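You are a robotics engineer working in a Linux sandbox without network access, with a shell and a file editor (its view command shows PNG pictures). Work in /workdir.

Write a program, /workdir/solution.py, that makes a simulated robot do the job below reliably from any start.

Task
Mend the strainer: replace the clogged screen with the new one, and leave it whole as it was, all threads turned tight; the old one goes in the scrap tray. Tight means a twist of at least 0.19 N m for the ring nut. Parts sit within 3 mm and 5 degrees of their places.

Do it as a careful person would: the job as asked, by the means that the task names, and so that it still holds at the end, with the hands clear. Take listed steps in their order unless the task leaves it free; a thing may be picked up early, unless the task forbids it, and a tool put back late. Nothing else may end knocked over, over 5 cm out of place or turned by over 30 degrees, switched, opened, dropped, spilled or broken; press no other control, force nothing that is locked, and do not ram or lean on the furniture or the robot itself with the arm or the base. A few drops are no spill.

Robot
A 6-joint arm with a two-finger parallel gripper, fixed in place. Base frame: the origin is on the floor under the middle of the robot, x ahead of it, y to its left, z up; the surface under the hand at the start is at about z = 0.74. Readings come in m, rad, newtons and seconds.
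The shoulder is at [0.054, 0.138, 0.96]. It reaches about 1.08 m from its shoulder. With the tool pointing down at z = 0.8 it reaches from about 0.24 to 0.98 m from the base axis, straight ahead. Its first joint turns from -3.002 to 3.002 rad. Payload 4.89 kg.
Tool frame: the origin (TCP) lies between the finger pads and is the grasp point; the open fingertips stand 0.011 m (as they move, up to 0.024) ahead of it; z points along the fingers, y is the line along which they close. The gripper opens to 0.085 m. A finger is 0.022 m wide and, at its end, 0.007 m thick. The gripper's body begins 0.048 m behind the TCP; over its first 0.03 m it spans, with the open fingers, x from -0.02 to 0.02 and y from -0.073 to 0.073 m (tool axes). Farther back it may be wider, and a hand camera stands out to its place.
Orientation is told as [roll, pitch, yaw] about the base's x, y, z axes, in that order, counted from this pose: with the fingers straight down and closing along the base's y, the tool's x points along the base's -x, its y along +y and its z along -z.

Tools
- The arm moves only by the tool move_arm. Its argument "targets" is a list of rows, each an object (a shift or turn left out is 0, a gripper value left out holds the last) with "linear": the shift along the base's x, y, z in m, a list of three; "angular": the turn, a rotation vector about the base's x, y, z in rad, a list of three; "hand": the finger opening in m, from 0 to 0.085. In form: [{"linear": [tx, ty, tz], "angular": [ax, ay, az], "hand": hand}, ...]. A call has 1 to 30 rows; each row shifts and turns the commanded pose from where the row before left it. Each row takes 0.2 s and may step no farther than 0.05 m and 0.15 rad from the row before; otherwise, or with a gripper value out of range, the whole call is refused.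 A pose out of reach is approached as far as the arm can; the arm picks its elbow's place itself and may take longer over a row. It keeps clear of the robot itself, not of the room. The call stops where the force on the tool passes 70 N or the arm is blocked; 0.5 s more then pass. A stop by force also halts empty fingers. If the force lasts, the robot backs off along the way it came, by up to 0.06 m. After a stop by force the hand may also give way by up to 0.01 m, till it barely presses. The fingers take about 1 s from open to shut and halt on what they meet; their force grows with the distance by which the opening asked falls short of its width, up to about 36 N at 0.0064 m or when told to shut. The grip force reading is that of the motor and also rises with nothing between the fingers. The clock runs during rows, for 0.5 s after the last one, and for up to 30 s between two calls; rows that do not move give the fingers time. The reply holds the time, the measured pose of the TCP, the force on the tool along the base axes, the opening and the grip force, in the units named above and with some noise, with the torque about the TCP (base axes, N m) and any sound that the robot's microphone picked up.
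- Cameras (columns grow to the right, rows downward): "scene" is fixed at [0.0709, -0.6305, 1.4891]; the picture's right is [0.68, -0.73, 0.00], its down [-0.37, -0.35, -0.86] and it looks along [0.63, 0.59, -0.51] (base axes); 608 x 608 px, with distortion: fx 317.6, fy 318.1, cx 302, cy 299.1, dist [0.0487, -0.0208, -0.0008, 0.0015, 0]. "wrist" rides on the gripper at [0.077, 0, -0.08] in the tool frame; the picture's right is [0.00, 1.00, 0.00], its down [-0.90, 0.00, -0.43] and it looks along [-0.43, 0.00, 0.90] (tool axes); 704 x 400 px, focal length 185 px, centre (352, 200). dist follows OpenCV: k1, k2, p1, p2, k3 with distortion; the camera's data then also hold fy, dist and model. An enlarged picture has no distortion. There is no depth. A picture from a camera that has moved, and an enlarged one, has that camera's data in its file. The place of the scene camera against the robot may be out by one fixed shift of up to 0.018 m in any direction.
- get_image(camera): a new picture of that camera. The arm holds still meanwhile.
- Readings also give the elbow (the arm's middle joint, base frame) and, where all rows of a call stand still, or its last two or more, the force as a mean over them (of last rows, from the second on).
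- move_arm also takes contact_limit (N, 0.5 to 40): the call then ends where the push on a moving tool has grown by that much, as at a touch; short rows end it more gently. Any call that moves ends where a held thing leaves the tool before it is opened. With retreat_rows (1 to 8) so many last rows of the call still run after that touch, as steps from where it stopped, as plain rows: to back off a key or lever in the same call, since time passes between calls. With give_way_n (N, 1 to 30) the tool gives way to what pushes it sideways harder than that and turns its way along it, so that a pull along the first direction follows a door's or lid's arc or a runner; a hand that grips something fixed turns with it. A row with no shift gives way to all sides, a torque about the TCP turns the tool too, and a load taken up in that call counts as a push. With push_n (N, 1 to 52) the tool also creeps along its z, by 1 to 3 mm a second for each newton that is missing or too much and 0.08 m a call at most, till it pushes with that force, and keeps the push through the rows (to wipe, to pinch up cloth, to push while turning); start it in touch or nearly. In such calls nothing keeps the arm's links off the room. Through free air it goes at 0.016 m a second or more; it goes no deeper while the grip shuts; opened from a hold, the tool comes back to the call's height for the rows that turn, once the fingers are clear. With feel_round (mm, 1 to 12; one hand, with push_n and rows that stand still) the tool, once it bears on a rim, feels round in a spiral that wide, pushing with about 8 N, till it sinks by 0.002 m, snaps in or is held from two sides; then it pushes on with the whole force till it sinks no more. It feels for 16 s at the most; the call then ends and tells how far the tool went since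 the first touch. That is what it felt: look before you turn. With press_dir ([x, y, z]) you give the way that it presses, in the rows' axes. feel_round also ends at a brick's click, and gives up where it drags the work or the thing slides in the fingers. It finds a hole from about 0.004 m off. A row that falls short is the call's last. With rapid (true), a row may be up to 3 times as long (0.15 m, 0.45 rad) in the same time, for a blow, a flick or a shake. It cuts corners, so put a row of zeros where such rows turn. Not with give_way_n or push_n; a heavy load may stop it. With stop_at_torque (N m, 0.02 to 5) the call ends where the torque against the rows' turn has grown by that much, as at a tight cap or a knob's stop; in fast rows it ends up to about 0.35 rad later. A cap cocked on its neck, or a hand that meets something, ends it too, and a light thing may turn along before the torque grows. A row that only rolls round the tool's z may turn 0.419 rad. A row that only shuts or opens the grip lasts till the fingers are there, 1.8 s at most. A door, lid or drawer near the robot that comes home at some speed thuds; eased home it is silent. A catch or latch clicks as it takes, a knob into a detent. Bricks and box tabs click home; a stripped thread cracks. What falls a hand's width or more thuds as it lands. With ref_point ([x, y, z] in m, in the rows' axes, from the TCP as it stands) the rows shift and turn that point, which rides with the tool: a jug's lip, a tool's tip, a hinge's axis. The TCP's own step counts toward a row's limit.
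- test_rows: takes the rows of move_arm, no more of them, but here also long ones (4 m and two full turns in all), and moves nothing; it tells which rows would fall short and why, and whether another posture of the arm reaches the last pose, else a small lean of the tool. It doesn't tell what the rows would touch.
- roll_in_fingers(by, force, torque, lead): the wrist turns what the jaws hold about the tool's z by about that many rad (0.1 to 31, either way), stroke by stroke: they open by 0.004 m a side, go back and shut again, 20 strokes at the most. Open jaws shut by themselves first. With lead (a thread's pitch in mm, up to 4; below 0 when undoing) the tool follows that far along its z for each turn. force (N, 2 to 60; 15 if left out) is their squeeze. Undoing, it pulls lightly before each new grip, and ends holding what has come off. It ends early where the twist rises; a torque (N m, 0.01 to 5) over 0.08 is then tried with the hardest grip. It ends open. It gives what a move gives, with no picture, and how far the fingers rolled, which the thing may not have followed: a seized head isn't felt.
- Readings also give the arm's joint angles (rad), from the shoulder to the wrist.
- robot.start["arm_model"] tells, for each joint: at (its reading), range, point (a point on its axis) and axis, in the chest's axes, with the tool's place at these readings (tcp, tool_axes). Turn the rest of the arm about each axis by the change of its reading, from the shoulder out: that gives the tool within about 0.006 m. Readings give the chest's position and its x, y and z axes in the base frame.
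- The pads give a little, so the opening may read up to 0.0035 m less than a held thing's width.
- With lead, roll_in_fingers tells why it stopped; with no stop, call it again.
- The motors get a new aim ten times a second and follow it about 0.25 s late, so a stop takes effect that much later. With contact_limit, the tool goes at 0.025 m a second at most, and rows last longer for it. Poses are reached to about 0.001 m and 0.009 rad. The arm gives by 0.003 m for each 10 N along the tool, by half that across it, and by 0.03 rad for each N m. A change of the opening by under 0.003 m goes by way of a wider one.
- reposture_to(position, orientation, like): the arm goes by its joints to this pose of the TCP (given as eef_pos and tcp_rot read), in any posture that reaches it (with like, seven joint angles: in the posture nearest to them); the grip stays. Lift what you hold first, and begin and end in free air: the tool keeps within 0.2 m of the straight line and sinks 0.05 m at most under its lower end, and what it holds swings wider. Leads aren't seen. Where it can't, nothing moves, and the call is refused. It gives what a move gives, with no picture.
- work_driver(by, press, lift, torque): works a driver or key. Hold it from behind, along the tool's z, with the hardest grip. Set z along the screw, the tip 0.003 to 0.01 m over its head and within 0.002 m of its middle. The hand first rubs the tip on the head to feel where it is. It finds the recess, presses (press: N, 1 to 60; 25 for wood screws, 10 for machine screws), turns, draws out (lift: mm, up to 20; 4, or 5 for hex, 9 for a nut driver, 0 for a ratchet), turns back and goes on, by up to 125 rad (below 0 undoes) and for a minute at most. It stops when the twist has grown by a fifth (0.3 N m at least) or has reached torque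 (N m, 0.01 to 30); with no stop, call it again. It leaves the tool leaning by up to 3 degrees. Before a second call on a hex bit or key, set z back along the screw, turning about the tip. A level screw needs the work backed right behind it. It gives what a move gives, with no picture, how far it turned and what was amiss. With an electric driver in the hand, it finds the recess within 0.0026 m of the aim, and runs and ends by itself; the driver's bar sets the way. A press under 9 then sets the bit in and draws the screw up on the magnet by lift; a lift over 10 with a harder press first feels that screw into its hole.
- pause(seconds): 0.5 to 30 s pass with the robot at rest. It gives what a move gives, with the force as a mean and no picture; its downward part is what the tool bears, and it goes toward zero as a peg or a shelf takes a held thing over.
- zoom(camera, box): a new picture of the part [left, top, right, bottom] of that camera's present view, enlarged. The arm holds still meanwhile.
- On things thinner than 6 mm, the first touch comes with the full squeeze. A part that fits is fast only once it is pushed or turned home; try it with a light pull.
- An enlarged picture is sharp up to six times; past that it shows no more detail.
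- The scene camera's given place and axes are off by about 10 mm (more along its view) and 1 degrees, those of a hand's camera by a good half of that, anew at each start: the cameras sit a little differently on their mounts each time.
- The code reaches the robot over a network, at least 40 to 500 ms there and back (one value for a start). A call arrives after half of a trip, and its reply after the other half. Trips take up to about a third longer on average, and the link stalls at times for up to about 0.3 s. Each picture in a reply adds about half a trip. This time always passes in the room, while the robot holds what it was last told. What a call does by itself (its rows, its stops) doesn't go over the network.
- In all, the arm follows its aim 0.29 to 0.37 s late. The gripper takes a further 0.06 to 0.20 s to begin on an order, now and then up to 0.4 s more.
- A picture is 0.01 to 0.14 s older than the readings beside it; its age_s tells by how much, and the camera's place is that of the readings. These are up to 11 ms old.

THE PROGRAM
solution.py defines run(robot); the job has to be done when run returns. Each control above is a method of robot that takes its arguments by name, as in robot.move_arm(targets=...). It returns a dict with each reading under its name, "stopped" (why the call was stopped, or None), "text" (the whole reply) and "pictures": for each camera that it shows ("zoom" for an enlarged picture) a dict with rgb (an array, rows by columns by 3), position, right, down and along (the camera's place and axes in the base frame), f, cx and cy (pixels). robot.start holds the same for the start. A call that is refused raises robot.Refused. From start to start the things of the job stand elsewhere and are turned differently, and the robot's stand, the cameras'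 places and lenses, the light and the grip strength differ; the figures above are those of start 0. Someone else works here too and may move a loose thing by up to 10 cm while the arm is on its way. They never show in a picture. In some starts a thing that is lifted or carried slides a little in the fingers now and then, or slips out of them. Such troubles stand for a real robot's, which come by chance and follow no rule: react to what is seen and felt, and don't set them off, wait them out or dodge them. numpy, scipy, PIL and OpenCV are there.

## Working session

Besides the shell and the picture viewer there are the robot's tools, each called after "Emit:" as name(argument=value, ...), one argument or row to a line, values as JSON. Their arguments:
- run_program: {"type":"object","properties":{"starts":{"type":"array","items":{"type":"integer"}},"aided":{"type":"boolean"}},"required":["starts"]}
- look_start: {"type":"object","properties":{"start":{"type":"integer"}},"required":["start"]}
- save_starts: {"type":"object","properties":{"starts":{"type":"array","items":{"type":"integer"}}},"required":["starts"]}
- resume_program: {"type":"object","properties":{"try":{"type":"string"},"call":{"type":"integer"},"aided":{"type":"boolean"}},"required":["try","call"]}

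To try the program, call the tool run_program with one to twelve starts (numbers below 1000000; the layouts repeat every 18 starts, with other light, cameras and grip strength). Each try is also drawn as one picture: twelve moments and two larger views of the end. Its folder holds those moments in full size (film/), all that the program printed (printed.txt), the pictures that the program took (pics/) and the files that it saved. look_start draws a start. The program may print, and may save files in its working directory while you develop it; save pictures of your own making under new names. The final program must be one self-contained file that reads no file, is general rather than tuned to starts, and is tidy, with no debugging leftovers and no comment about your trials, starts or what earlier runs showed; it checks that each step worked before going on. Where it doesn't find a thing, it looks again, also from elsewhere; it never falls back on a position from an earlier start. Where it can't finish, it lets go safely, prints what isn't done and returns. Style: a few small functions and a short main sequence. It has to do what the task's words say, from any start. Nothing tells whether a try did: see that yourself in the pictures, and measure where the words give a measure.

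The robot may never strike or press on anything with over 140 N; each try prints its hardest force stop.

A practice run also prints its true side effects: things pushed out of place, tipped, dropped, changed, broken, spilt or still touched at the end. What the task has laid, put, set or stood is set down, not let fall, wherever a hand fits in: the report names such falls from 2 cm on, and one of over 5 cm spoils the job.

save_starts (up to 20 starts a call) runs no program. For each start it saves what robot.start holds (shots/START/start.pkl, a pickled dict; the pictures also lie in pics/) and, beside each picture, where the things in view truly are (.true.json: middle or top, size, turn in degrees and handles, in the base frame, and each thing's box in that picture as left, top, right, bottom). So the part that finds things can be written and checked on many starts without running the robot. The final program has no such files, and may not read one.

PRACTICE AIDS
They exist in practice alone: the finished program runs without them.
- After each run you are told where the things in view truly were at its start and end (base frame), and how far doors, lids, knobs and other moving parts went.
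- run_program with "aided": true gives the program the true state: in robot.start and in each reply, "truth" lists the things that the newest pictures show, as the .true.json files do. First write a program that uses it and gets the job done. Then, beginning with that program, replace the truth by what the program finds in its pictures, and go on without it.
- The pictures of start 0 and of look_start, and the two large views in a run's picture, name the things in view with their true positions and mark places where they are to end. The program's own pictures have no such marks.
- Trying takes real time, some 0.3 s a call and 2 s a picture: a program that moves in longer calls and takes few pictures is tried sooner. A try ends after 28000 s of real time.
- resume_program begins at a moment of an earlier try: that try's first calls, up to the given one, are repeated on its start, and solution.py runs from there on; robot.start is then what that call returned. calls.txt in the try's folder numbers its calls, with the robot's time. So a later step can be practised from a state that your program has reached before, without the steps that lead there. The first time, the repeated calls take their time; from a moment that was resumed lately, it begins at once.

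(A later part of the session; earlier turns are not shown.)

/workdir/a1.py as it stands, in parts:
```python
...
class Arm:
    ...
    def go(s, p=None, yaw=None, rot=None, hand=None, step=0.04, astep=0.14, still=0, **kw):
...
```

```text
in 305.1 [0.5575, 0.5575, 0.8401] [0.0, 0.0, 0.787] F [0.0, 0.7, 0.9] M [0.08, -0.03, -0.01] 0.0566 36.2 stopped in row 25: the force on the tool changed by as much as was asked; the commanded pose now lies on the row's line, as far along as the tool got 
  T ring nut [0.557, 0.557, 0.82] -46.0 0 rel [ -0.5  -0.5 -20.1]
  T strainer bowl [0.557, 0.556, 0.844] -45.0 0 rel [-0.5 -1.5  3.9]
do 372.6 [0.5572, 0.5575, 0.8327] [0.011, 0.009, -1.988] F [-0.09, 0.06, 0.0] M [-0.03, 0.0, -0.02] 0.0706 0.0  
['fingers rolled: 18.5', 'strokes: 7']
  T ring nut [0.557, 0.557, 0.811] -24.0 0 rel [ -0.2  -0.5 -21.7]
do 397.0 [0.5569, 0.557, 0.8334] [-0.009, -0.01, 1.209] F [0.13, 0.37, 0.01] M [-0.01, -0.03, 0.0] 0.0705 0.1 the twist at the wrist rose to the torque asked for 
['fingers rolled: 0.75', 'strokes: 2', 'stopped: the twist at the wrist rose to the torque asked for']
  T ring nut [0.557, 0.557, 0.811] -73.0 0 rel [  0.1   0.  -22.4]
hand 399.0 [0.5569, 0.557, 0.8334] [-0.009, -0.01, 1.209] F [-0.25, 0.06, -0.16] M [-0.02, -0.02, -0.02] 0.0855 0.0

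start 8: the program ran to its end; ended at 363 s after 158 calls; force stops 0; side effects: none; picture: runs/009_start8/film.png
truly, at the start (base frame, m): new screen middle [0.577, 0.386, 0.776], turned -136.0 degrees; strainer bowl middle [0.699, 0.557, 0.844], turned -45.0 degrees; ring nut middle [0.699, 0.557, 0.811], turned -45.0 degrees; clogged screen middle [0.699, 0.557, 0.832], turned -45.0 degrees; scrap tray top [0.904, 0.282, 0.744], turned -45.0 degrees
truly, at the end (base frame, m): new screen middle [0.699, 0.556, 0.832], turned -136.0 degrees; strainer bowl middle [0.699, 0.557, 0.844], turned -51.0 degrees; ring nut middle [0.699, 0.557, 0.811], turned -43.0 degrees; clogged screen middle [0.901, 0.282, 0.78], turned -45.0 degrees; scrap tray top [0.904, 0.282, 0.744], turned -45.0 degrees; leaflet middle [0.953, 0.638, 0.873], turned -57.0 degrees; scrap tray middle [0.904, 0.282, 0.755], turned -45.0 degrees
ed by as much as was asked; the commanded pose now lies on the row's line, as far along as the tool got 
in 243.2 [0.6999, 0.5564, 0.8605] [-0.002, 0.0, 0.785] F [-0.6, 0.9, 0.4] M [0.01, -0.01, 0.01] 0.0369 26.9 stopped in row 3: the force on the tool changed by as much as was asked; the commanded pose now lies on the row's line, as far along as the tool got 
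  T strainer bowl [0.7, 0.557, 0.844] -52.0 0 rel [  0.1   0.6 -16.5]
hand 245.0 [0.7, 0.5564, 0.8605] [-0.002, 0.0, 0.785] F [0.0, -0.01, 0.17] M [-0.01, -0.01, 0.04] 0.0604 0.0  
  T strainer bowl [0.7, 0.557, 0.844] -52.0 0 rel [  2.2   0.3 -77.4]
  T ring nut [0.549, 0.508, 0.75] -44.0 0 rel [  -1.3    1.7 -168.9]
hand 257.3 [0.5493, 0.5081, 0.7698] [0.0, 0.001, 0.785] F [0.11, -0.01, -0.08] M [-0.04, 0.0, 0.02] 0.0569 26.9  
  T ring nut [0.549, 0.508, 0.75] -44.0 0 rel [ -0.3  -0.1 -19.8]
  T ring nut [0.55, 0.509, 0.931] -45.0 0 rel [  0.2   0.2 -20. ]
  T ring nut [0.698, 0.557, 0.909] -45.0 0 rel [ -0.1  -0.2 -19.8]
over 267.7 [0.6984, 0.5578, 0.9086] [0.0, 0.003, 0.785] F [0.3, -0.7, 0.0] M [-0.01, -0.01, -0.01] 0.0569 26.7  
  T ring nut [0.698, 0.558, 0.889] -45.0 0 rel [ -0.4   0.2 -19.6]
STOP 273.3 [0.6985, 0.5573, 0.8405] [-0.002, 0.001, 0.785] F [3.7, -0.6, 0.0] M [-0.01, 0.0, -0.04] 0.0569 26.4 stopped in row 25: the force on the tool changed by as much as was asked; the commanded pose now lies on the row's line, as far along as the tool got 
in 273.3 [0.6985, 0.5573, 0.8405] [-0.002, 0.001, 0.785] F [3.7, -0.6, 0.0] M [-0.01, 0.0, -0.04] 0.0569 26.4 stopped in row 25: the force on the tool changed by as much as was asked; the commanded pose now lies on the row's line, as far along as the tool got 
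  T ring nut [0.699, 0.557, 0.82] -45.0 0 rel [  0.5  -0.3 -20.5]
  T strainer bowl [0.699, 0.557, 0.844] -51.0 0 rel [ 0.5 -0.3  3.5]
do 337.9 [0.6981, 0.5569, 0.832] [0.005, 0.012, -2.002] F [0.65, 0.38, -0.24] M [-0.02, 0.0, 0.03] 0.0712 0.0  
['fingers rolled: 18.5', 'strokes: 7']
  T ring nut [0.699, 0.557, 0.811] -24.0 0 rel [  0.9   0.1 -21. ]
do 359.8 [0.6981, 0.5571, 0.8323] [0.002, -0.01, 0.787] F [0.13, 0.04, 0.04] M [0.03, 0.01, -0.03] 0.0712 0.1 the twist at the wrist rose to the torque asked for 
['fingers rolled: 0.157', 'strokes: 2', 'stopped: the twist at the wrist rose to the torque asked for']
  T ring nut [0.699, 0.557, 0.811] -43.0 0 rel [  0.9  -0.1 -21.3]
hand 361.5 [0.6981, 0.5571, 0.8323] [0.002, -0.01, 0.787] F [-0.15, 0.38, 0.04] M [0.0, -0.01, 0.0] 0.0854 0.1

start 9: the program ran to its end; ended at 383 s after 158 calls; force stops 0; side effects: none; picture: runs/009_start9/film.png
truly, at the start (base frame, m): new screen middle [0.503, 0.649, 0.776], turned -26.0 degrees; strainer bowl middle [0.557, 0.699, 0.844], turned -45.0 degrees; ring nut middle [0.557, 0.699, 0.811], turned -45.0 degrees; clogged screen middle [0.557, 0.699, 0.832], turned -45.0 degrees; scrap tray middle [0.762, 0.423, 0.755], turned -45.0 degrees
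truly, at the end (base frame, m): new screen middle [0.557, 0.699, 0.832], turned -26.0 degrees; strainer bowl middle [0.557, 0.699, 0.844], turned -45.0 degrees; ring nut middle [0.557, 0.699, 0.811], turned -43.0 degrees; clogged screen middle [0.762, 0.422, 0.78], turned -45.0 degrees; scrap tray top [0.762, 0.423, 0.744], turned -45.0 degrees; leaflet middle [0.629, 0.925, 0.873], turned -34.0 degrees; scrap tray middle [0.762, 0.423, 0.755], turned -45.0 degrees
s asked; the commanded pose now lies on the row's line, as far along as the tool got 
in 253.1 [0.5571, 0.6993, 0.86] [0.002, -0.002, 0.785] F [-0.4, 0.2, 0.2] M [-0.01, 0.0, -0.04] 0.0377 33.4 stopped in row 3: the force on the tool changed by as much as was asked; the commanded pose now lies on the row's line, as far along as the tool got 
  T strainer bowl [0.557, 0.699, 0.844] -45.0 0 rel [ -0.1  -0.3 -16. ]
hand 255.5 [0.5571, 0.6993, 0.86] [0.002, -0.002, 0.785] F [0.16, 0.16, -0.01] M [0.0, 0.04, 0.04] 0.0606 0.1  
  T strainer bowl [0.557, 0.699, 0.844] -45.0 0 rel [  0.1  -0.3 -76.4]
  T ring nut [0.6, 0.458, 0.75] -45.0 0 rel [  -1.7    2.3 -171. ]
hand 269.7 [0.5999, 0.4578, 0.7702] [0.002, -0.002, 0.785] F [-0.22, -0.04, 0.04] M [-0.03, -0.02, 0.02] 0.0569 33.7  
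  T ring nut [0.6, 0.458, 0.75] -45.0 0 rel [  0.1   0.2 -20.2]
  T ring nut [0.603, 0.46, 0.929] -45.0 0 rel [  0.    0.7 -19.7]
  T ring nut [0.558, 0.7, 0.91] -45.0 0 rel [  0.6   0.  -19.9]
over 284.6 [0.5569, 0.6991, 0.9074] [0.002, -0.002, 0.785] F [0.7, -0.7, -0.2] M [0.04, -0.01, -0.02] 0.0569 33.7  
  T ring nut [0.557, 0.699, 0.887] -45.0 0 rel [  0.1  -0.1 -20.4]
STOP 290.8 [0.5569, 0.6981, 0.8409] [0.002, -0.004, 0.785] F [2.0, 0.6, -2.5] M [-0.03, -0.04, 0.01] 0.0569 32.9 stopped in row 25: the force on the tool changed by as much as was asked; the commanded pose now lies on the row's line, as far along as the tool got 
in 290.8 [0.5569, 0.6981, 0.8409] [0.002, -0.004, 0.785] F [2.0, 0.6, -2.5] M [-0.03, -0.04, 0.01] 0.0569 32.9 stopped in row 25: the force on the tool changed by as much as was asked; the commanded pose now lies on the row's line, as far along as the tool got 
  T ring nut [0.557, 0.699, 0.82] -45.0 0 rel [  0.1   0.9 -20.9]
  T strainer bowl [0.557, 0.699, 0.844] -45.0 0 rel [0.1 0.9 3.1]
do 357.1 [0.5574, 0.6988, 0.8335] [0.002, -0.002, -1.827] F [0.14, -0.1, 0.04] M [0.04, -0.01, -0.03] 0.0713 0.2  
['fingers rolled: 18.326', 'strokes: 7']
  T ring nut [0.557, 0.699, 0.812] -15.0 0 rel [ -0.4   0.2 -21.5]
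do 379.4 [0.5574, 0.6987, 0.8331] [0.005, -0.004, 0.798] F [-0.13, 0.03, -0.01] M [-0.02, -0.04, 0.03] 0.0708 0.0 the twist at the wrist rose to the torque asked for 
['fingers rolled: 0.332', 'strokes: 2', 'stopped: the twist at the wrist rose to the torque asked for']
  T ring nut [0.557, 0.699, 0.811] -43.0 0 rel [ -0.4   0.3 -22.1]
hand 381.6 [0.5574, 0.6987, 0.8331] [0.005, -0.004, 0.798] F [-0.08, -0.08, -0.08] M [-0.01, 0.02, 0.01] 0.0848 0.1

start 10: the program ran to its end; ended at 405 s after 156 calls; force stops 0; side effects: none; picture: runs/009_start10/film.png
truly, at the start (base frame, m): new screen middle [0.396, 0.519, 0.776], turned 46.0 degrees; strainer bowl middle [0.557, 0.557, 0.844], turned -45.0 degrees; ring nut middle [0.557, 0.557, 0.811], turned -45.0 degrees; clogged screen middle [0.557, 0.557, 0.832], turned -45.0 degrees; scrap tray top [0.762, 0.282, 0.744], turned -45.0 degrees
truly, at the end (base frame, m): new screen middle [0.558, 0.558, 0.832], turned 46.0 degrees; strainer bowl middle [0.557, 0.557, 0.844], turned -45.0 degrees; ring nut middle [0.557, 0.557, 0.811], turned -87.0 degrees; clogged screen middle [0.763, 0.282, 0.78], turned -45.0 degrees; scrap tray top [0.762, 0.282, 0.744], turned -45.0 degrees; leaflet middle [0.59, 0.77, 0.873], turned -40.0 degrees; scrap tray middle [0.762, 0.282, 0.755], turned -45.0 degrees
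ged by as much as was asked; the commanded pose now lies on the row's line, as far along as the tool got 
in 271.5 [0.557, 0.5561, 0.8593] [0.004, 0.0, 0.787] F [0.6, -0.5, -0.1] M [-0.01, 0.01, 0.01] 0.0374 30.9 stopped in row 3: the force on the tool changed by as much as was asked; the commanded pose now lies on the row's line, as far along as the tool got 
  T strainer bowl [0.557, 0.556, 0.844] -45.0 0 rel [  0.   -0.1 -15.3]
hand 273.8 [0.557, 0.5561, 0.8593] [0.004, 0.0, 0.787] F [0.18, 0.23, 0.02] M [0.03, 0.0, -0.02] 0.0603 0.2  
  T strainer bowl [0.557, 0.556, 0.844] -45.0 0 rel [ -0.8  -0.8 -75. ]
  T ring nut [0.507, 0.41, 0.75] -45.0 0 rel [  -1.3    0.6 -170.8]
hand 288.0 [0.5063, 0.4101, 0.7706] [0.004, 0.0, 0.787] F [-0.19, 0.15, 0.14] M [0.02, 0.0, 0.0] 0.0569 31.5  
  T ring nut [0.507, 0.411, 0.75] -45.0 0 rel [  0.7   0.9 -20.6]
  T ring nut [0.507, 0.409, 0.929] -44.0 0 rel [ -0.2   0.4 -21.5]
  T ring nut [0.558, 0.558, 0.91] -44.0 0 rel [  0.7   0.9 -20.7]
over 301.7 [0.5566, 0.5564, 0.9089] [0.004, 0.0, 0.787] F [0.8, -0.8, -0.6] M [0.03, 0.03, 0.02] 0.0569 31.1  
  T ring nut [0.557, 0.557, 0.888] -44.0 0 rel [  0.4   0.6 -20.9]
STOP 308.1 [0.5565, 0.5566, 0.8416] [0.004, -0.002, 0.787] F [1.3, 3.2, -1.8] M [0.06, 0.01, 0.02] 0.0569 31.7 stopped in row 25: the force on the tool changed by as much as was asked; the commanded pose now lies on the row's line, as far along as the tool got 
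in 308.1 [0.5565, 0.5566, 0.8416] [0.004, -0.002, 0.787] F [1.3, 3.2, -1.8] M [0.06, 0.01, 0.02] 0.0569 31.7 stopped in row 25: the force on the tool changed by as much as was asked; the commanded pose now lies on the row's line, as far along as the tool got 
  T ring nut [0.557, 0.557, 0.82] -44.0 0 rel [  0.5   0.4 -21.6]
  T strainer bowl [0.557, 0.556, 0.844] -45.0 0 rel [ 0.5 -0.6  2.4]
do 376.4 [0.5559, 0.5576, 0.8343] [0.012, 0.005, -2.004] F [-0.01, 0.04, -0.2] M [0.0, -0.04, -0.01] 0.071 0.0  
['fingers rolled: 18.5', 'strokes: 7']
  T ring nut [0.557, 0.557, 0.811] -24.0 0 rel [  1.1  -0.6 -23.3]
do 401.0 [0.5568, 0.5574, 0.8355] [0.002, -0.014, -0.18] F [-0.09, -0.07, -0.02] M [0.0, -0.01, 0.0] 0.071 0.1 the twist at the wrist rose to the torque asked for 
['fingers rolled: 1.152', 'strokes: 3', 'stopped: the twist at the wrist rose to the torque asked for']
  T ring nut [0.557, 0.557, 0.811] -87.0 0 rel [  0.2  -0.4 -24.5]
hand 403.3 [0.5568, 0.5574, 0.8355] [0.002, -0.014, -0.18] F [0.21, -0.03, 0.04] M [0.0, -0.01, -0.02] 0.0853 0.1

start 11: the program ran to its end; ended at 207 s after 90 calls; force stops 0; side effects: none; picture: runs/009_start11/film.png
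truly, at the start (base frame, m): new screen middle [0.735, 0.668, 0.776], turned 178.0 degrees; strainer bowl middle [0.663, 0.593, 0.844], turned -45.0 degrees; ring nut middle [0.663, 0.593, 0.811], turned -45.0 degrees; clogged screen middle [0.663, 0.593, 0.832], turned -45.0 degrees; scrap tray top [0.868, 0.317, 0.744], turned -45.0 degrees
truly, at the end (base frame, m): new screen middle [0.735, 0.668, 0.776], turned 178.0 degrees; strainer bowl middle [0.515, 0.543, 0.772], turned -45.0 degrees; ring nut middle [0.613, 0.446, 0.75], turned -44.0 degrees; clogged screen middle [0.868, 0.315, 0.78], turned -45.0 degrees; scrap tray top [0.868, 0.317, 0.744], turned -45.0 degrees; leaflet middle [0.859, 0.809, 0.873], turned -49.0 degrees; scrap tray middle [0.868, 0.317, 0.755], turned -45.0 degrees
es on the row's line, as far along as the tool got 
hand 137.8 [0.6127, 0.4452, 0.7718] [-0.002, -0.001, 0.786] F [0.01, 0.05, -0.01] M [0.04, 0.0, 0.04] 0.077 0.0  
  T ring nut [0.613, 0.446, 0.75] -44.0 0 rel [  -1.2    2.6 -110.6]
  T strainer bowl [0.663, 0.593, 0.844] -45.0 0 rel [  0.1  -0.6 -75.5]
hand 148.8 [0.664, 0.5922, 0.8606] [-0.002, -0.002, 0.784] F [0.01, -0.04, 0.25] M [-0.04, 0.0, 0.01] 0.0374 40.7  
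  T strainer bowl [0.664, 0.592, 0.844] -45.0 0 rel [  0.   -0.2 -16.6]
  T strainer bowl [0.664, 0.592, 0.932] -45.0 0 rel [  0.2  -0.3 -17. ]
  T strainer bowl [0.513, 0.544, 0.812] -45.0 0 rel [ -0.1   0.  -16.4]
STOP 159.1 [0.515, 0.5433, 0.7887] [-0.002, -0.004, 0.784] F [0.9, -0.4, 0.3] M [0.03, -0.01, -0.02] 0.0374 40.8 stopped in row 5: the force on the tool changed by as much as was asked; the commanded pose now lies on the row's line, as far along as the tool got 
hand 160.8 [0.515, 0.5433, 0.7888] [-0.002, -0.004, 0.784] F [0.04, 0.26, 0.13] M [0.01, -0.02, 0.0] 0.0573 0.1  
  T strainer bowl [0.515, 0.543, 0.772] -45.0 0 rel [  1.   -0.3 -87.2]
  T clogged screen [0.663, 0.593, 0.832] -45.0 0 rel [ -0.6  -0.5 -90.4]
hand 171.7 [0.6634, 0.5934, 0.8614] [-0.002, -0.003, 0.785] F [-0.2, 0.12, 0.06] M [-0.01, 0.0, 0.02] 0.0239 41.1  
  T clogged screen [0.663, 0.593, 0.832] -45.0 0 rel [ -0.4  -0.4 -29.4]
  T clogged screen [0.663, 0.594, 0.919] -45.0 0 rel [ -0.9  -0.5 -29.5]
  T clogged screen [0.866, 0.319, 0.806] -45.0 0 rel [  0.1  -1.1 -29.1]
STOP 182.9 [0.8689, 0.3154, 0.8093] [-0.002, -0.004, 0.784] F [0.4, 0.5, 0.8] M [-0.03, -0.02, 0.02] 0.0239 40.7 stopped in row 5: the force on the tool changed by as much as was asked; the commanded pose now lies on the row's line, as far along as the tool got 
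hand 184.6 [0.8689, 0.3155, 0.8093] [-0.002, -0.003, 0.785] F [-0.06, 0.14, -0.05] M [-0.01, 0.0, -0.02] 0.0443 0.0  
  T clogged screen [0.868, 0.315, 0.78] -45.0 0 rel [ -1.2  -3.7 -83.5]
  T new screen [0.735, 0.668, 0.776] 178.0 0 rel [ -39.8  115.8 -143.4]
  T new screen [0.735, 0.668, 0.776] 178.0 0 rel [ -35.4  107.8 -143.8]
  T new screen [0.735, 0.668, 0.776] 178.0 0 rel [ -31.   100.  -142.5]
hand 200.6 [0.7422, 0.6268, 0.8517] [-0.005, -0.042, 0.784] F [0.0, -0.08, 0.06] M [-0.01, 0.0, -0.01] 0.0 31.0  
  T new screen [0.735, 0.668, 0.776] 178.0 0 rel [ -7.2  41.2 -75.7]
  T new screen [0.735, 0.668, 0.776] 178.0 0 rel [  -4.1   43.9 -116.8]
  T new screen [0.735, 0.668, 0.776] 178.0 0 rel [  71.2   75.3 -125. ]
gave up

start 12: the program ran to its end; ended at 370 s after 162 calls; force stops 0; side effects: none; picture: runs/009_start12/film.png
truly, at the start (base frame, m): new screen middle [0.955, 0.145, 0.776], turned -153.0 degrees; strainer bowl middle [0.888, 0.1, 0.844], turned -90.0 degrees; ring nut middle [0.888, 0.1, 0.811], turned -90.0 degrees; clogged screen middle [0.888, 0.1, 0.832], turned -90.0 degrees; scrap tray top [0.838, -0.24, 0.744], turned -90.0 degrees
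truly, at the end (base frame, m): new screen middle [0.888, 0.1, 0.832], turned -151.0 degrees; strainer bowl middle [0.889, 0.099, 0.844], turned -90.0 degrees; ring nut middle [0.888, 0.1, 0.811], turned -117.0 degrees; clogged screen middle [0.84, -0.243, 0.78], turned -90.0 degrees; scrap tray top [0.838, -0.24, 0.744], turned -90.0 degrees; leaflet middle [1.139, 0.005, 0.873], turned -74.0 degrees; scrap tray middle [0.838, -0.24, 0.755], turned -90.0 degrees
.1  -0.3 -16.2]
over 243.3 [0.8878, 0.1002, 0.8642] [0.0, 0.0, 0.002] F [0.2, -0.6, -0.2] M [0.01, -0.03, 0.03] 0.0377 39.2  
  T strainer bowl [0.888, 0.1, 0.848] -90.0 0 rel [  0.2  -0.2 -16.2]
in 244.8 [0.8885, 0.0993, 0.8601] [0.0, 0.0, 0.002] F [-0.7, -0.8, 2.7] M [0.02, 0.11, -0.02] 0.0377 40.0  
  T strainer bowl [0.889, 0.099, 0.844] -90.0 0 rel [  0.5  -0.3 -16.1]
hand 246.8 [0.8882, 0.0993, 0.8576] [0.0, 0.0, 0.002] F [-0.3, -0.31, 0.69] M [0.02, 0.01, 0.03] 0.0605 0.2  
  T strainer bowl [0.889, 0.099, 0.844] -90.0 0 rel [  0.6  -2.5 -74.6]
  T ring nut [0.747, 0.022, 0.75] -88.0 0 rel [  -3.7   -7.2 -169.5]
  T ring nut [0.747, 0.022, 0.75] -88.0 0 rel [  -0.8   -0.7 -171.7]
hand 260.1 [0.7472, 0.0224, 0.7698] [0.0, 0.0, 0.002] F [-0.05, -0.12, 0.04] M [-0.03, 0.02, -0.02] 0.0571 38.7  
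  T ring nut [0.747, 0.023, 0.75] -88.0 0 rel [ -0.2   0.6 -19.8]
  T ring nut [0.748, 0.022, 0.93] -88.0 0 rel [ -0.5   0.1 -20. ]
  T ring nut [0.887, 0.099, 0.91] -88.0 0 rel [ -0.6  -0.2 -20.5]
over 271.2 [0.889, 0.1004, 0.9084] [0.0, -0.002, 0.002] F [-0.6, -0.1, 0.3] M [0.0, 0.05, -0.01] 0.0571 38.7  
  T ring nut [0.889, 0.1, 0.889] -88.0 0 rel [  0.   -0.4 -19.4]
STOP 277.1 [0.8881, 0.1001, 0.8401] [0.0, 0.0, 0.002] F [0.3, -0.2, 0.6] M [0.02, -0.01, -0.02] 0.0571 38.8 stopped in row 25: the force on the tool changed by as much as was asked; the commanded pose now lies on the row's line, as far along as the tool got 
in 277.1 [0.8881, 0.1001, 0.8401] [0.0, 0.0, 0.002] F [0.3, -0.2, 0.6] M [0.02, -0.01, -0.02] 0.0571 38.8 stopped in row 25: the force on the tool changed by as much as was asked; the commanded pose now lies on the row's line, as far along as the tool got 
  T ring nut [0.888, 0.1, 0.82] -88.0 0 rel [ -0.1  -0.1 -20.1]
  T strainer bowl [0.889, 0.099, 0.844] -90.0 0 rel [ 0.9 -1.1  3.9]
do 343.2 [0.8881, 0.1001, 0.8328] [0.0, 0.007, -2.618] F [-0.08, -0.05, 0.1] M [-0.01, 0.02, -0.01] 0.0708 0.1  
['fingers rolled: 18.326', 'strokes: 7']
  T ring nut [0.888, 0.1, 0.812] -58.0 0 rel [ -0.1  -0.1 -20.8]
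do 367.2 [0.8879, 0.1003, 0.8326] [0.0, -0.004, -0.763] F [0.1, 0.03, -0.11] M [-0.02, 0.0, -0.01] 0.0708 0.1 the twist at the wrist rose to the torque asked for 
['fingers rolled: 1.169', 'strokes: 3', 'stopped: the twist at the wrist rose to the torque asked for']
  T ring nut [0.888, 0.1, 0.811] -117.0 0 rel [  0.1  -0.3 -21.6]
hand 369.1 [0.8879, 0.1003, 0.8325] [0.0, -0.004, -0.763] F [0.25, -0.25, -0.06] M [0.04, 0.02, 0.02] 0.0851 0.0
```

```bash
cd /workdir; ls runs
```

```text
002_start0
003_start0
004_start0
005_start0
006_start0
008_start0
009_start1
009_start10
009_start11
009_start12
009_start2
009_start3
009_start4
009_start5
009_start6
009_start7
009_start8
009_start9
```

```bash
cd /workdir; for s in 1 2 3 4 5 6 7 8 9 10 11 12; do echo "== $s"; grep -E "^  T|rolled" runs/009_start$s/printed.txt | sed -E 's/strainer //; s/ +/ /g; s/ T //; s/fingers //' | awk '{printf "%s | ", $0} END {print ""}' | sed -E 's/\[[0-9.]+, [0-9.]+, ([0-9.]+)\]/\1/g; s/ screen//g; s/ nut//g; s/rel //g; s/\.0 / /g' | cut -c1-1000 ; done
```

```text
== 1
new 0.776 -163 0 [-104.7 -22.4 -274.1] | ['rolled: -11.886', 'strokes: 6'] | ring 0.817 -83 0 [ -0.2 0.4 -22. ] | ['rolled: -9.425', 'strokes: 4', 'stopped: it has come off its thread and is still held'] | ring 0.826 97 2 [ -0.5 0.4 -22.8] | ring 0.897 97 2 [ -1. 0.2 -23.2] | ring 0.806 -38 1 [ -0.2 -0.8 -23.6] | ring 0.75 -38 0 [-4.000e-01 1.000e-01 -1.098e+02] | bowl 0.844 -45 0 [ -0.1 -0.7 -76.2] | bowl 0.844 -45 0 [ 0. -0.3 -16.1] | bowl 0.934 -45 0 [ -0.4 0. -15.8] | bowl 0.815 -45 0 [ 0.5 0.4 -15.6] | bowl 0.772 -45 0 [ 0. -0.1 -87.4] | clogged 0.832 -45 0 [ 0.2 0.2 -88.2] | clogged 0.832 -45 0 [ 0.5 0.4 -29. ] | clogged 0.921 -45 0 [ 0. 1.1 -28.6] | clogged 0.806 -45 0 [ 0.8 0.1 -29.1] | clogged 0.78 -45 0 [ 1.7 1.3 -84.4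] | new 0.776 -163 0 [ 0.3 2.3 -144.6] | new 0.776 -164 0 [ 0.3 0.4 -29. ] | new 0.921 -164 0 [ 0.4 0.4 -29.2] | new 0.87 -164 0 [ 0.5 0.4 -28.8] | new 0.85 -164 0 [ 0.2 0.2 -29. ] | new 0.832 -164 0 [ 0.2 0.5 -29. ] | new 0.832 -164 0 [ 0.3 0.4 -87.6] | bowl 0.
== 2
new 0.776 136 0 [-285.4 98.9 -270.6] | ['rolled: -15.027', 'strokes: 7'] | ring 0.818 96 0 [ -0.5 0.2 -21.2] | ['rolled: -6.283', 'strokes: 3', 'stopped: it has come off its thread and is still held'] | ring 0.827 96 0 [ -0.5 0. -21.1] | ring 0.899 96 0 [ -0.6 0.1 -21.1] | ring 0.808 -45 0 [ 0.7 0. -21.1] | ring 0.75 -45 0 [ 2.9 1.9 -110. ] | bowl 0.844 -45 0 [ -0.3 -1.1 -77. ] | bowl 0.844 -45 0 [ -0.4 -0.3 -15.5] | bowl 0.934 -45 0 [ -0.7 0.2 -14.4] | bowl 0.817 -45 0 [ 0.4 -0.2 -14.9] | bowl 0.772 -45 0 [ 0.4 1.5 -87. ] | clogged 0.832 -45 0 [ -0.4 -4.3 -87.9] | clogged 0.832 -45 0 [ -0.1 0.1 -88.3] | clogged 0.832 -45 0 [ -1. -0.6 -29.1] | clogged 0.921 -45 0 [ -0.8 0.3 -29.2] | clogged 0.804 -44 0 [ 0.3 -0.6 -29.4] | clogged 0.78 -44 0 [ -0.1 -2.1 -84.1] | new 0.776 136 0 [ 1.6 -0.2 -144.7] | new 0.776 136 1 [ -0.8 -0.5 -29.7] | new 0.921 136 1 [ 0. 0.1 -29.2] | new 0.87 136 1 [ -0.2 0.2 -29.6] | new 0.85 136 1 [ -0.2 -0.5 -29.5] | new 0.832 136 0 [ -0.1 -0.4 -29.4] | new 0.832 13
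== 3
new 0.776 33 0 [-228.5 120.3 -270.9] | ['rolled: -12.06', 'strokes: 6'] | ring 0.817 -74 0 [ 0.1 -0.5 -20.9] | ['rolled: -9.425', 'strokes: 4', 'stopped: it has come off its thread and is still held'] | ring 0.826 106 1 [ 0.3 0.2 -21.3] | ring 0.898 106 1 [ 0.1 -0.6 -21.8] | ring 0.81 -45 1 [ -0.3 -0.4 -21.6] | ring 0.75 -45 0 [ -5.7 9.9 -109.9] | bowl 0.844 -45 0 [ -1.7 1.2 -74.2] | bowl 0.844 -45 0 [ 0.2 0.1 -16.3] | bowl 0.935 -45 0 [ -0.6 0.3 -15.6] | bowl 0.812 -45 0 [ 0. 0.5 -16.3] | bowl 0.772 -45 0 [ -3.6 -1.1 -88.6] | clogged 0.832 -45 0 [ 3.7 -1.5 -86.7] | clogged 0.832 -45 0 [ 0. -0.2 -28.9] | clogged 0.922 -45 0 [ 0. 0.2 -28.7] | clogged 0.809 -36 0 [ -0.2 0.4 -29.1] | clogged 0.78 -36 0 [ 2.1 -2.2 -82.1] | new 0.776 33 0 [ -2. 3.2 -141.1] | new 0.776 34 0 [ -0.4 0.2 -28. ] | new 0.923 34 0 [ 0.4 -0.1 -27.5] | new 0.873 34 0 [ 0.2 0.4 -28.1] | new 0.847 34 0 [ -0.4 -0.3 -31.3] | new 0.832 34 0 [ 0.1 -0.2 -30.7] | new 0.832 34 0 [ 0.2 0.3 -87.8] | bowl 0.772 -45 0 [ 0.6 0.2 
== 4
new 0.776 -89 0 [ -16.3 -98.1 -274.7] | ['rolled: -15.202', 'strokes: 7'] | ring 0.819 106 0 [ 0.3 0.7 -21.7] | ['rolled: -6.283', 'strokes: 3', 'stopped: it has come off its thread and is still held'] | ring 0.826 107 2 [ 0. 0.7 -23.8] | ring 0.897 107 2 [ 0.2 0.1 -23.4] | ring 0.805 -43 1 [ -0.3 -0.3 -23.1] | ring 0.75 -43 0 [-1.000e-01 1.900e+00 -1.102e+02] | bowl 0.844 -45 0 [ -0.6 0.6 -75.6] | bowl 0.844 -45 0 [ -0.3 0.3 -16.2] | bowl 0.932 -45 0 [ 0.2 0.4 -16.4] | bowl 0.813 -53 0 [ 0. -0.1 -16.5] | bowl 0.772 -53 0 [ 0.1 -1.3 -86.9] | clogged 0.832 -45 0 [ -0.5 -0.9 -85.5] | clogged 0.832 -45 0 [ 0.3 0.5 -28.7] | clogged 0.92 -45 0 [ 0.1 0.2 -28.1] | clogged 0.805 -45 0 [ 0.2 0.1 -28.7] | clogged 0.78 -45 0 [ 2.5 -0.2 -84.2] | new 0.776 -89 0 [ 1.1 -1.2 -144.6] | new 0.776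 -89 0 [ 0.1 -0.2 -28.6] | new 0.921 -89 0 [ 0.3 0. -28.7] | new 0.871 -89 0 [ -0.4 -0.1 -28.4] | new 0.85 -89 0 [ -0.3 0.1 -28.5] | new 0.832 -89 0 [ 0.4 0.3 -29. ] | new 0.832 -89 0 [ -0.4 -0.1 -88. ] | bowl 
== 5
new 0.776 -80 0 [ -68.9 51.6 -272.6] | ['rolled: -11.886', 'strokes: 6'] | ring 0.817 -84 0 [ 0.4 0.2 -19.6] | ['rolled: -9.425', 'strokes: 4', 'stopped: it has come off its thread and is still held'] | ring 0.826 97 2 [ -0.1 0.3 -19.9] | ring 0.901 97 2 [ -0.3 0.3 -19.6] | ring 0.811 -44 1 [ 0. -0.6 -19.8] | ring 0.75 -44 0 [ 3.7 1.1 -109. ] | bowl 0.844 -45 0 [ 1.3 -1.2 -76.4] | bowl 0.844 -45 0 [ -0.2 -0.1 -16.2] | bowl 0.933 -45 0 [ -0.3 -0.3 -16.4] | bowl 0.814 -45 0 [ 0.4 0. -16.5] | bowl 0.772 -45 0 [ 0.2 0.8 -89.1] | clogged 0.832 -45 0 [ 0.7 -0.6 -87.7] | clogged 0.832 -45 0 [ 0. -0.3 -28.4] | clogged 0.92 -45 0 [ -0.1 0.2 -28.5] | clogged 0.805 -45 0 [ -0.3 -0.1 -28.4] | clogged 0.78 -45 0 [ -1.5 1.5 -84. ] | new 0.776 -80 0 [ 0.3 0.7 -142. ] | new 0.776 -80 0 [ -0.4 0.3 -28.9] | new 0.92 -80 0 [ -0.3 -0.1 -28.7] | new 0.871 -80 0 [ 0.2 -0.6 -29.3] | new 0.85 -80 0 [ -0.5 -0.1 -29.3] | new 0.832 -80 0 [ -0.4 -0.5 -28.7] | new 0.832 -80 0 [ 0.3 -1.5 -87.8] | bowl 0.772 -45 0 [
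== 6
new 0.776 163 0 [ 67.8 125.3 -273.3] | ['rolled: -15.202', 'strokes: 7'] | ring 0.819 106 0 [ 0. 0.7 -21.2] | ['rolled: -6.283', 'strokes: 3', 'stopped: it has come off its thread and is still held'] | ring 0.827 107 2 [ 0.1 0.8 -22.4] | ring 0.897 107 2 [ -0.5 1. -22.7] | ring 0.809 -44 1 [ -0.6 -0.1 -22. ] | ring 0.75 -44 0 [ -0.2 0.3 -109.3] | bowl 0.844 -45 0 [ -0.5 0.8 -76.4] | bowl 0.844 -45 0 [ -0.4 -0.2 -16. ] | bowl 0.934 -45 0 [ -0.7 -0.2 -15.3] | bowl 0.814 -45 0 [ 0.5 -0.2 -16.2] | bowl 0.772 -45 0 [ -1.4 1.5 -87. ] | clogged 0.832 -45 0 [ -1.2 -1.3 -88. ] | clogged 0.832 -45 0 [ 0.1 0.6 -29. ] | clogged 0.921 -45 0 [ -0.4 0.5 -28.6] | clogged 0.804 -45 0 [ 0.2 -0.3 -29.4] | clogged 0.78 -45 0 [ -0.7 -0.2 -84.2] | new 0.776 163 0 [ -0.6 0.4 -143.8] | new 0.776 163 0 [ -0.8 -0.1 -28.9] | new 0.92 163 0 [ -0.5 -0.1 -28.9] | new 0.872 163 0 [ 0.3 -0.3 -29.1] | new 0.851 163 0 [ 0. -0.5 -28.7] | new 0.832 163 0 [ 0.2 -0.1 -28.9] | new 0.832 163 0 [ -0.6 0.2 -87.8] | bowl 0.772 
== 7
new 0.776 162 0 [-192.9 156. -272.1] | ['rolled: -11.886', 'strokes: 6'] | ring 0.817 -84 0 [ -0.3 -0.2 -21.5] | ['rolled: -9.425', 'strokes: 4', 'stopped: it has come off its thread and is still held'] | ring 0.826 95 1 [ 0.2 0.4 -22.4] | ring 0.896 95 1 [ 0.9 0.6 -23.1] | ring 0.809 -46 0 [ -0.4 -0.6 -22.8] | ring 0.75 -46 0 [ 1.2 0.2 -109.3] | bowl 0.844 -45 0 [ 0.2 0.4 -76.5] | bowl 0.844 -45 0 [ 0.4 -0.4 -15.7] | bowl 0.934 -45 0 [ 0.6 -0.2 -15.8] | bowl 0.815 -45 0 [ 0.2 0.4 -16.1] | bowl 0.772 -45 0 [ 0.5 -0.9 -86.9] | clogged 0.832 -45 0 [ 0.9 0.9 -88.5] | clogged 0.832 -45 0 [ -0.1 -0.4 -29.5] | clogged 0.921 -45 0 [ 0. -0.4 -29.9] | clogged 0.805 -58 0 [ 0. 0. -29.1] | clogged 0.78 -58 0 [ 0. 0.6 -83.5] | new 0.776 162 0 [ -1.5 0.2 -143.5] | new 0.776 162 0 [ -0.1 -0.1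 -29.2] | new 0.92 162 0 [ 0.1 -0.2 -29.4] | new 0.871 162 0 [ 0.6 -0.2 -29. ] | new 0.849 162 0 [ 0. 0.6 -29.6] | new 0.832 162 0 [ -0.6 0.1 -29.4] | new 0.832 162 0 [ 0.3 1.1 -88. ] | bowl 0.772 -45 0 [ 1.1 0.
== 8
new 0.776 -136 0 [ -85.1 -133.8 -274. ] | ['rolled: -11.886', 'strokes: 6'] | ring 0.817 -84 0 [ 1.2 0. -21.2] | ['rolled: -9.425', 'strokes: 4', 'stopped: it has come off its thread and is still held'] | ring 0.827 97 2 [ 0. 0. -22.] | ring 0.898 97 2 [ 0.1 0. -22.4] | ring 0.811 -44 1 [ 0.4 -0.6 -21.7] | ring 0.75 -44 0 [ -3. 0.5 -112.2] | bowl 0.844 -45 0 [ -3.7 0.1 -78.1] | bowl 0.844 -45 0 [ 0.2 -0.4 -15.1] | bowl 0.936 -45 0 [ 0.2 0.5 -14.2] | bowl 0.813 -51 0 [ 0.7 0. -15.4] | bowl 0.772 -51 0 [ -0.9 -0.7 -89. ] | clogged 0.832 -45 0 [ -2.9 3.1 -87.6] | clogged 0.832 -45 0 [ 1.3 -1. -86.6] | clogged 0.832 -45 0 [ 0. 0. -29.3] | clogged 0.921 -45 0 [ 0.1 -0.4 -29.4] | clogged 0.806 -45 0 [ -0.5 -0.1 -29.1] | clogged 0.78 -45 0 [ -1.6 -0.1 -83.6] | new 0.776 -136 0 [ 1. -2.3 -146.6] | new 0.776 -136 0 [ -0.2 -0.1 -29.3] | new 0.921 -136 0 [ 0.5 0.1 -29.2] | new 0.87 -136 0 [ -0.1 -0.1 -29.5] | new 0.85 -136 0 [ -0.4 0.3 -29.3] | new 0.832 -136 0 [ 0. -0.2 -29.1] | new 0.832 -136 0
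== 9
new 0.776 -26 0 [ -17.1 -11.6 -273.7] | ['rolled: -15.184', 'strokes: 6'] | ring 0.819 105 0 [ -0.2 0.4 -20.5] | ['rolled: -6.283', 'strokes: 3', 'stopped: it has come off its thread and is still held'] | ring 0.826 104 1 [ 0.3 0.3 -21. ] | ring 0.9 104 1 [ 0.7 0.2 -21.4] | ring 0.81 -45 2 [ -0.6 0.3 -20.9] | ring 0.75 -45 0 [ 1.000e-01 1.100e+00 -1.092e+02] | bowl 0.844 -45 0 [ 1.5 1.3 -81.3] | bowl 0.844 -45 0 [ -0.1 0.1 -17.3] | bowl 0.934 -45 0 [ 0.4 -0.4 -17.1] | bowl 0.812 -45 0 [ -0.3 0.5 -17.8] | bowl 0.772 -45 0 [ 0.1 -1.3 -86.5] | clogged 0.832 -45 0 [ -2.3 -1.1 -86.2] | clogged 0.832 -45 0 [ 0.4 0.1 -29.2] | clogged 0.92 -45 0 [ 0.8 0.1 -29.4] | clogged 0.803 -45 0 [ 0.8 0.4 -29.4] | clogged 0.78 -45 0 [ -0.1 -1. -82.9] | new 0.776 -26 0 [ 1.7 -1.4 -141.8] | new 0.776 -26 0 [ 0.4 0.2 -28.9] | new 0.924 -26 0 [ 1.4 -0.1 -28.5] | new 0.869 -26 0 [ -0.4 0.4 -29.3] | new 0.851 -26 0 [ 0.4 0.2 -29.1] | new 0.832 -26 0 [ 0.3 -0.3 -28.9] | new 0.832 -26 0 [ -0.6 -3. -86.4] | bowl 0
== 10
new 0.776 46 0 [-126.3 -2.7 -275. ] | ['rolled: -11.886', 'strokes: 6'] | ring 0.817 -84 0 [ 0.2 -0.1 -20.7] | ['rolled: -9.425', 'strokes: 4', 'stopped: it has come off its thread and is still held'] | ring 0.826 96 1 [ 0.1 -0.3 -22. ] | ring 0.898 96 1 [ 0. 0.2 -21.9] | ring 0.809 -44 1 [ 0.5 -0.6 -22.5] | ring 0.75 -45 0 [ 0.3 0.4 -110.1] | bowl 0.844 -45 0 [ -1. 1.2 -76.8] | bowl 0.844 -45 0 [ 0.2 -0.2 -16.2] | bowl 0.933 -45 0 [ -0.7 -0.3 -15.7] | bowl 0.815 -45 0 [ -0.1 -0.5 -17.1] | bowl 0.772 -45 0 [ -0.5 3.4 -87.3] | clogged 0.832 -45 0 [ -2. -1.8 -87.9] | clogged 0.832 -45 0 [ 0.5 0.7 -29.3] | clogged 0.922 -45 0 [ 0.8 0.9 -29.2] | clogged 0.805 -45 0 [ 1.2 0.7 -29.2] | clogged 0.78 -45 0 [ 1.7 1.6 -84.2] | new 0.776 46 0 [ 0. 1.4 -143.9] | new 0.776 46 0 [ 0.3 0. -29.1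] | new 0.921 46 0 [ -0.2 -0.3 -28.7] | new 0.871 46 0 [ 0. 0.1 -29. ] | new 0.85 46 0 [ 0.3 0.2 -29.6] | new 0.832 46 0 [ 0.1 0.2 -29.3] | new 0.832 46 0 [ 1.3 1.1 -87.3] | bowl 0.772 -45 0 [ -0.3 -0.7 -149. ]
== 11
new 0.776 178 0 [ 106.5 111.2 -274. ] | ['rolled: -15.027', 'strokes: 7'] | ring 0.818 96 0 [ 0.1 0.3 -21.2] | ['rolled: -6.283', 'strokes: 3', 'stopped: it has come off its thread and is still held'] | ring 0.826 96 2 [ -1.1 0.1 -21.4] | ring 0.899 96 2 [ -0.8 -0.4 -21.3] | ring 0.808 -44 1 [ 0.4 0.5 -21.6] | ring 0.75 -44 0 [ -1.2 2.6 -110.6] | bowl 0.844 -45 0 [ 0.1 -0.6 -75.5] | bowl 0.844 -45 0 [ 0. -0.2 -16.6] | bowl 0.932 -45 0 [ 0.2 -0.3 -17. ] | bowl 0.812 -45 0 [ -0.1 0. -16.4] | bowl 0.772 -45 0 [ 1. -0.3 -87.2] | clogged 0.832 -45 0 [ -0.6 -0.5 -90.4] | clogged 0.832 -45 0 [ -0.4 -0.4 -29.4] | clogged 0.919 -45 0 [ -0.9 -0.5 -29.5] | clogged 0.806 -45 0 [ 0.1 -1.1 -29.1] | clogged 0.78 -45 0 [ -1.2 -3.7 -83.5] | new 0.776 178 0 [ -39.8 115.8 -143.4] | new 0.776 178 0 [ -35.4 107.8 -143.8] | new 0.776 178 0 [ -31. 100. -142.5] | new 0.776 178 0 [ -7.2 41.2 -75.7] | new 0.776 178 0 [ -4.1 43.9 -116.8] | new 0.776 178 0 [ 71.2 75.3 -125. ] | 
== 12
new 0.776 -153 0 [ 115.5 48.1 -274.8] | ['rolled: -12.06', 'strokes: 6'] | ring 0.817 -118 0 [ 0.2 0. -20.9] | ['rolled: -9.425', 'strokes: 4', 'stopped: it has come off its thread and is still held'] | ring 0.826 62 1 [ 0.5 -0.2 -22.1] | ring 0.898 62 1 [ 0.6 0.5 -22.6] | ring 0.808 -88 0 [ -0.7 -0.1 -22.9] | ring 0.75 -88 0 [ -2. -6.7 -109. ] | bowl 0.844 -90 0 [ -0.7 -0.6 -72.9] | bowl 0.844 -90 0 [ -0.4 -0.5 -15.7] | bowl 0.934 -90 0 [ -0.8 -0.5 -15.6] | bowl 0.814 -90 0 [ 0.2 0.5 -15.3] | bowl 0.772 -90 0 [ 1.6 -0.7 -89.1] | clogged 0.832 -90 0 [ -1.6 -0.6 -88. ] | clogged 0.832 -90 0 [ 1.1 0.2 -29.7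] | clogged 0.921 -90 0 [ 1.2 -0.1 -30.1] | clogged [0.84, -0.237, 0.8] -90 0 [ 0.4 -0.2 -30.4] | clogged [0.84, -0.243, 0.78] -90 0 [ 2.8 -2.3 -83.7] | new 0.776 -153 0 [ 3.1 7.7 -142.8] | new 0.776 -153 0 [ 2.4 3.7 -143.6] | new 0.776 -153 0 [ 1.9 0.4 -144.5] | new 0.776 -153 0 [ -0.2 0.1 -28.6] | new 0.875 -153 0 [ -0.5 -0.4 -28.8] | new 0.872 -153 0 [ 0.1 -0.3 -28.7] | new 0.85 -15
```

```bash
cd /workdir; grep -n roll runs/009_start3/calls.txt runs/008_start0/calls.txt; cat > e6.py <<'E'
def run(robot):
    A=Arm(robot)
    A.go(yaw=-0.6); A.go(yaw=0.8)
    A.last=robot.move_arm(targets=[dict(hand=0.0),STILL,STILL]); 
    for i in range(30):
        l=A.last=robot.move_arm(targets=[dict(angular=[0,0,-0.05]),STILL,STILL])
        t=[t for t in l['truth'] if t['name']=='ring nut'][0]
        print(round(np.degrees(l['tcp_rot'][2])),t['yaw'],l['moment'][2],l['mean force'],l['gripper_width'],l['stopped'] or '',[k for k in l if 'sound' in k] or '')
        if i==0: robot.get_image(camera='wrist')
    robot.get_image(camera='wrist')
E
(sed '/^def run/,$d' a1.py; cat e6.py) > solution.py
```

```text
runs/009_start3/calls.txt:12:12 76.8 s roll_in_fingers
runs/009_start3/calls.txt:14:14 123.6 s roll_in_fingers
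runs/009_start3/calls.txt:153:153 355.3 s roll_in_fingers
runs/009_start3/calls.txt:155:155 380.0 s roll_in_fingers
runs/008_start0/calls.txt:12:12 78.9 s roll_in_fingers
runs/008_start0/calls.txt:14:14 126.9 s roll_in_fingers
runs/008_start0/calls.txt:151:151 368.8 s roll_in_fingers
runs/008_start0/calls.txt:153:153 391.4 s roll_in_fingers
```

Emit:
resume_program(
  try="009_start3",
  call=154,
  aided=true,
)

```text
start 3: the program ran to its end; ended at 407 s after 35 calls; force stops 0; side effects: filter ring is still touched; picture: runs/010_start3/film.png
truly, at the start (base frame, m): new screen middle [0.327, 0.75, 0.776], turned 33.0 degrees; strainer bowl middle [0.593, 0.663, 0.844], turned -45.0 degrees; ring nut middle [0.593, 0.663, 0.811], turned -45.0 degrees; clogged screen middle [0.593, 0.663, 0.832], turned -45.0 degrees; scrap tray top [0.798, 0.387, 0.744], turned -45.0 degrees; scrap tray middle [0.798, 0.387, 0.755], turned -45.0 degrees
truly, at the end (base frame, m): new screen middle [0.593, 0.663, 0.832], turned 34.0 degrees; strainer bowl middle [0.593, 0.663, 0.844], turned -46.0 degrees; ring nut middle [0.593, 0.663, 0.811], turned -94.0 degrees; clogged screen middle [0.801, 0.388, 0.78], turned -53.0 degrees; scrap tray top [0.798, 0.387, 0.744], turned -45.0 degrees; leaflet middle [0.861, 0.747, 0.873], turned -53.0 degrees; scrap tray middle [0.798, 0.387, 0.755], turned -45.0 degrees
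43 -17.0 -0.04 [3.88, -0.46, 0.31] 0.0569  
40 -20.0 0.0 [3.62, -1.27, 1.69] 0.0569  
38 -22.0 0.04 [1.42, -0.67, 2.2] 0.0569  
35 -26.0 0.04 [2.08, 2.54, 1.83] 0.0569  
32 -28.0 -0.04 [0.62, 0.12, 0.86] 0.0569  
29 -31.0 -0.03 [-1.26, -3.33, 0.5] 0.0569  
26 -34.0 0.07 [1.4, -4.07, 0.5] 0.0569  
23 -37.0 0.03 [1.19, -1.87, 0.52] 0.0569  
20 -40.0 -0.03 [3.18, 0.11, 0.56] 0.0569  
18 -42.0 -0.01 [2.87, -0.78, 0.1] 0.0569  
14 -46.0 0.0 [1.39, 0.46, 0.38] 0.0569  
12 -48.0 0.04 [0.67, 0.41, -0.01] 0.0569  
9 -51.0 -0.01 [2.55, 0.07, 0.21] 0.0569  
6 -54.0 0.01 [3.01, -0.31, 0.14] 0.0569  
3 -57.0 0.03 [3.07, -0.43, 0.06] 0.0569  
0 -60.0 0.03 [4.89, 2.53, 0.26] 0.0569  
-3 -63.0 0.05 [0.65, -0.4, 1.3] 0.0569  
-6 -66.0 0.04 [0.35, 0.33, 2.38] 0.0569  
-8 -68.0 0.06 [-0.63, -1.78, 1.3] 0.0569  
-11 -71.0 0.0 [0.43, 0.19, 0.33] 0.0569  
-14 -74.0 0.03 [0.41, 0.35, 0.0] 0.0569  
-17 -77.0 0.04 [0.66, 1.4, -1.83] 0.0569  
-19 -80.0 0.03 [0.69, 1.15, -2.18] 0.0569  
-23 -83.0 0.06 [3.4, 1.19, -2.65] 0.0569  
-25 -85.0 0.16 [3.36, 1.12, -0.32] 0.0569  
-28 -88.0 0.25 [2.04, -2.57, -0.2] 0.0569  
-30 -90.0 0.45 [1.33, 0.47, -0.18] 0.0569  
-33 -93.0 0.53 [0.1, -0.71, -0.15] 0.0569  
-36 -93.0 0.65 [1.8, 3.65, -0.05] 0.0569  
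-39 -94.0 0.56 [-0.25, 0.78, 0.06] 0.0569
```

```bash
cd /workdir; cat > crops.py <<'E'
import json,glob,re,numpy as np
from PIL import Image
def load(f):
    c={k:(np.array(v) if isinstance(v,list) else v) for k,v in json.load(open(f[:-4]+'.json')).items()}
    c['rgb']=np.array(Image.open(f).convert('RGB')); return c
if __name__=='__main__':
    W=Image.new('RGB',(12*170,4*200))
    for s in range(1,13):
        fs=sorted(glob.glob(f'runs/009_start{s}/pics/*wrist.png'))[1:]
        L=[l for l in open(f'runs/009_start{s}/printed.txt') if l.startswith('  T') or 'not seen' in l]
        got={}
        for f in fs:
            c=load(f)
            for l in L:
                m=re.match(r'  T (.*?) \[(.*?)\].*rel \[(.*)\]',l)
                if not m: continue
                p=np.array(eval('['+m[2]+']')); rel=np.array([float(x) for x in m[3].split()])/1000
                tcp=p-rel
                if abs(np.linalg.norm(c['position']-tcp)-0.111)<0.008 and abs(c['position'][2]-tcp[2]-0.08)<0.006 and p[2]<0.79 and rel[2]<-0.08 and m[1] not in got:
                    d=p-c['position']; u=c['cx']+c['f']*(d@c['right'])/(d@c['along']); v=c['cy']+c['f']*(d@c['down'])/(d@c['along'])
                    if abs(u-352)<25: got[m[1]]=Image.fromarray(c['rgb']).crop((u-42,v-50,u+43,v+50)).resize((170,200),Image.BICUBIC)
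        for k,n in enumerate(['ring nut','strainer bowl','new screen','clogged screen']):
            if n in got: W.paste(got[n],(170*(s-1),200*k))
    W.save('m1.png')
E
python3 crops.py
```

```text
(no output)
```

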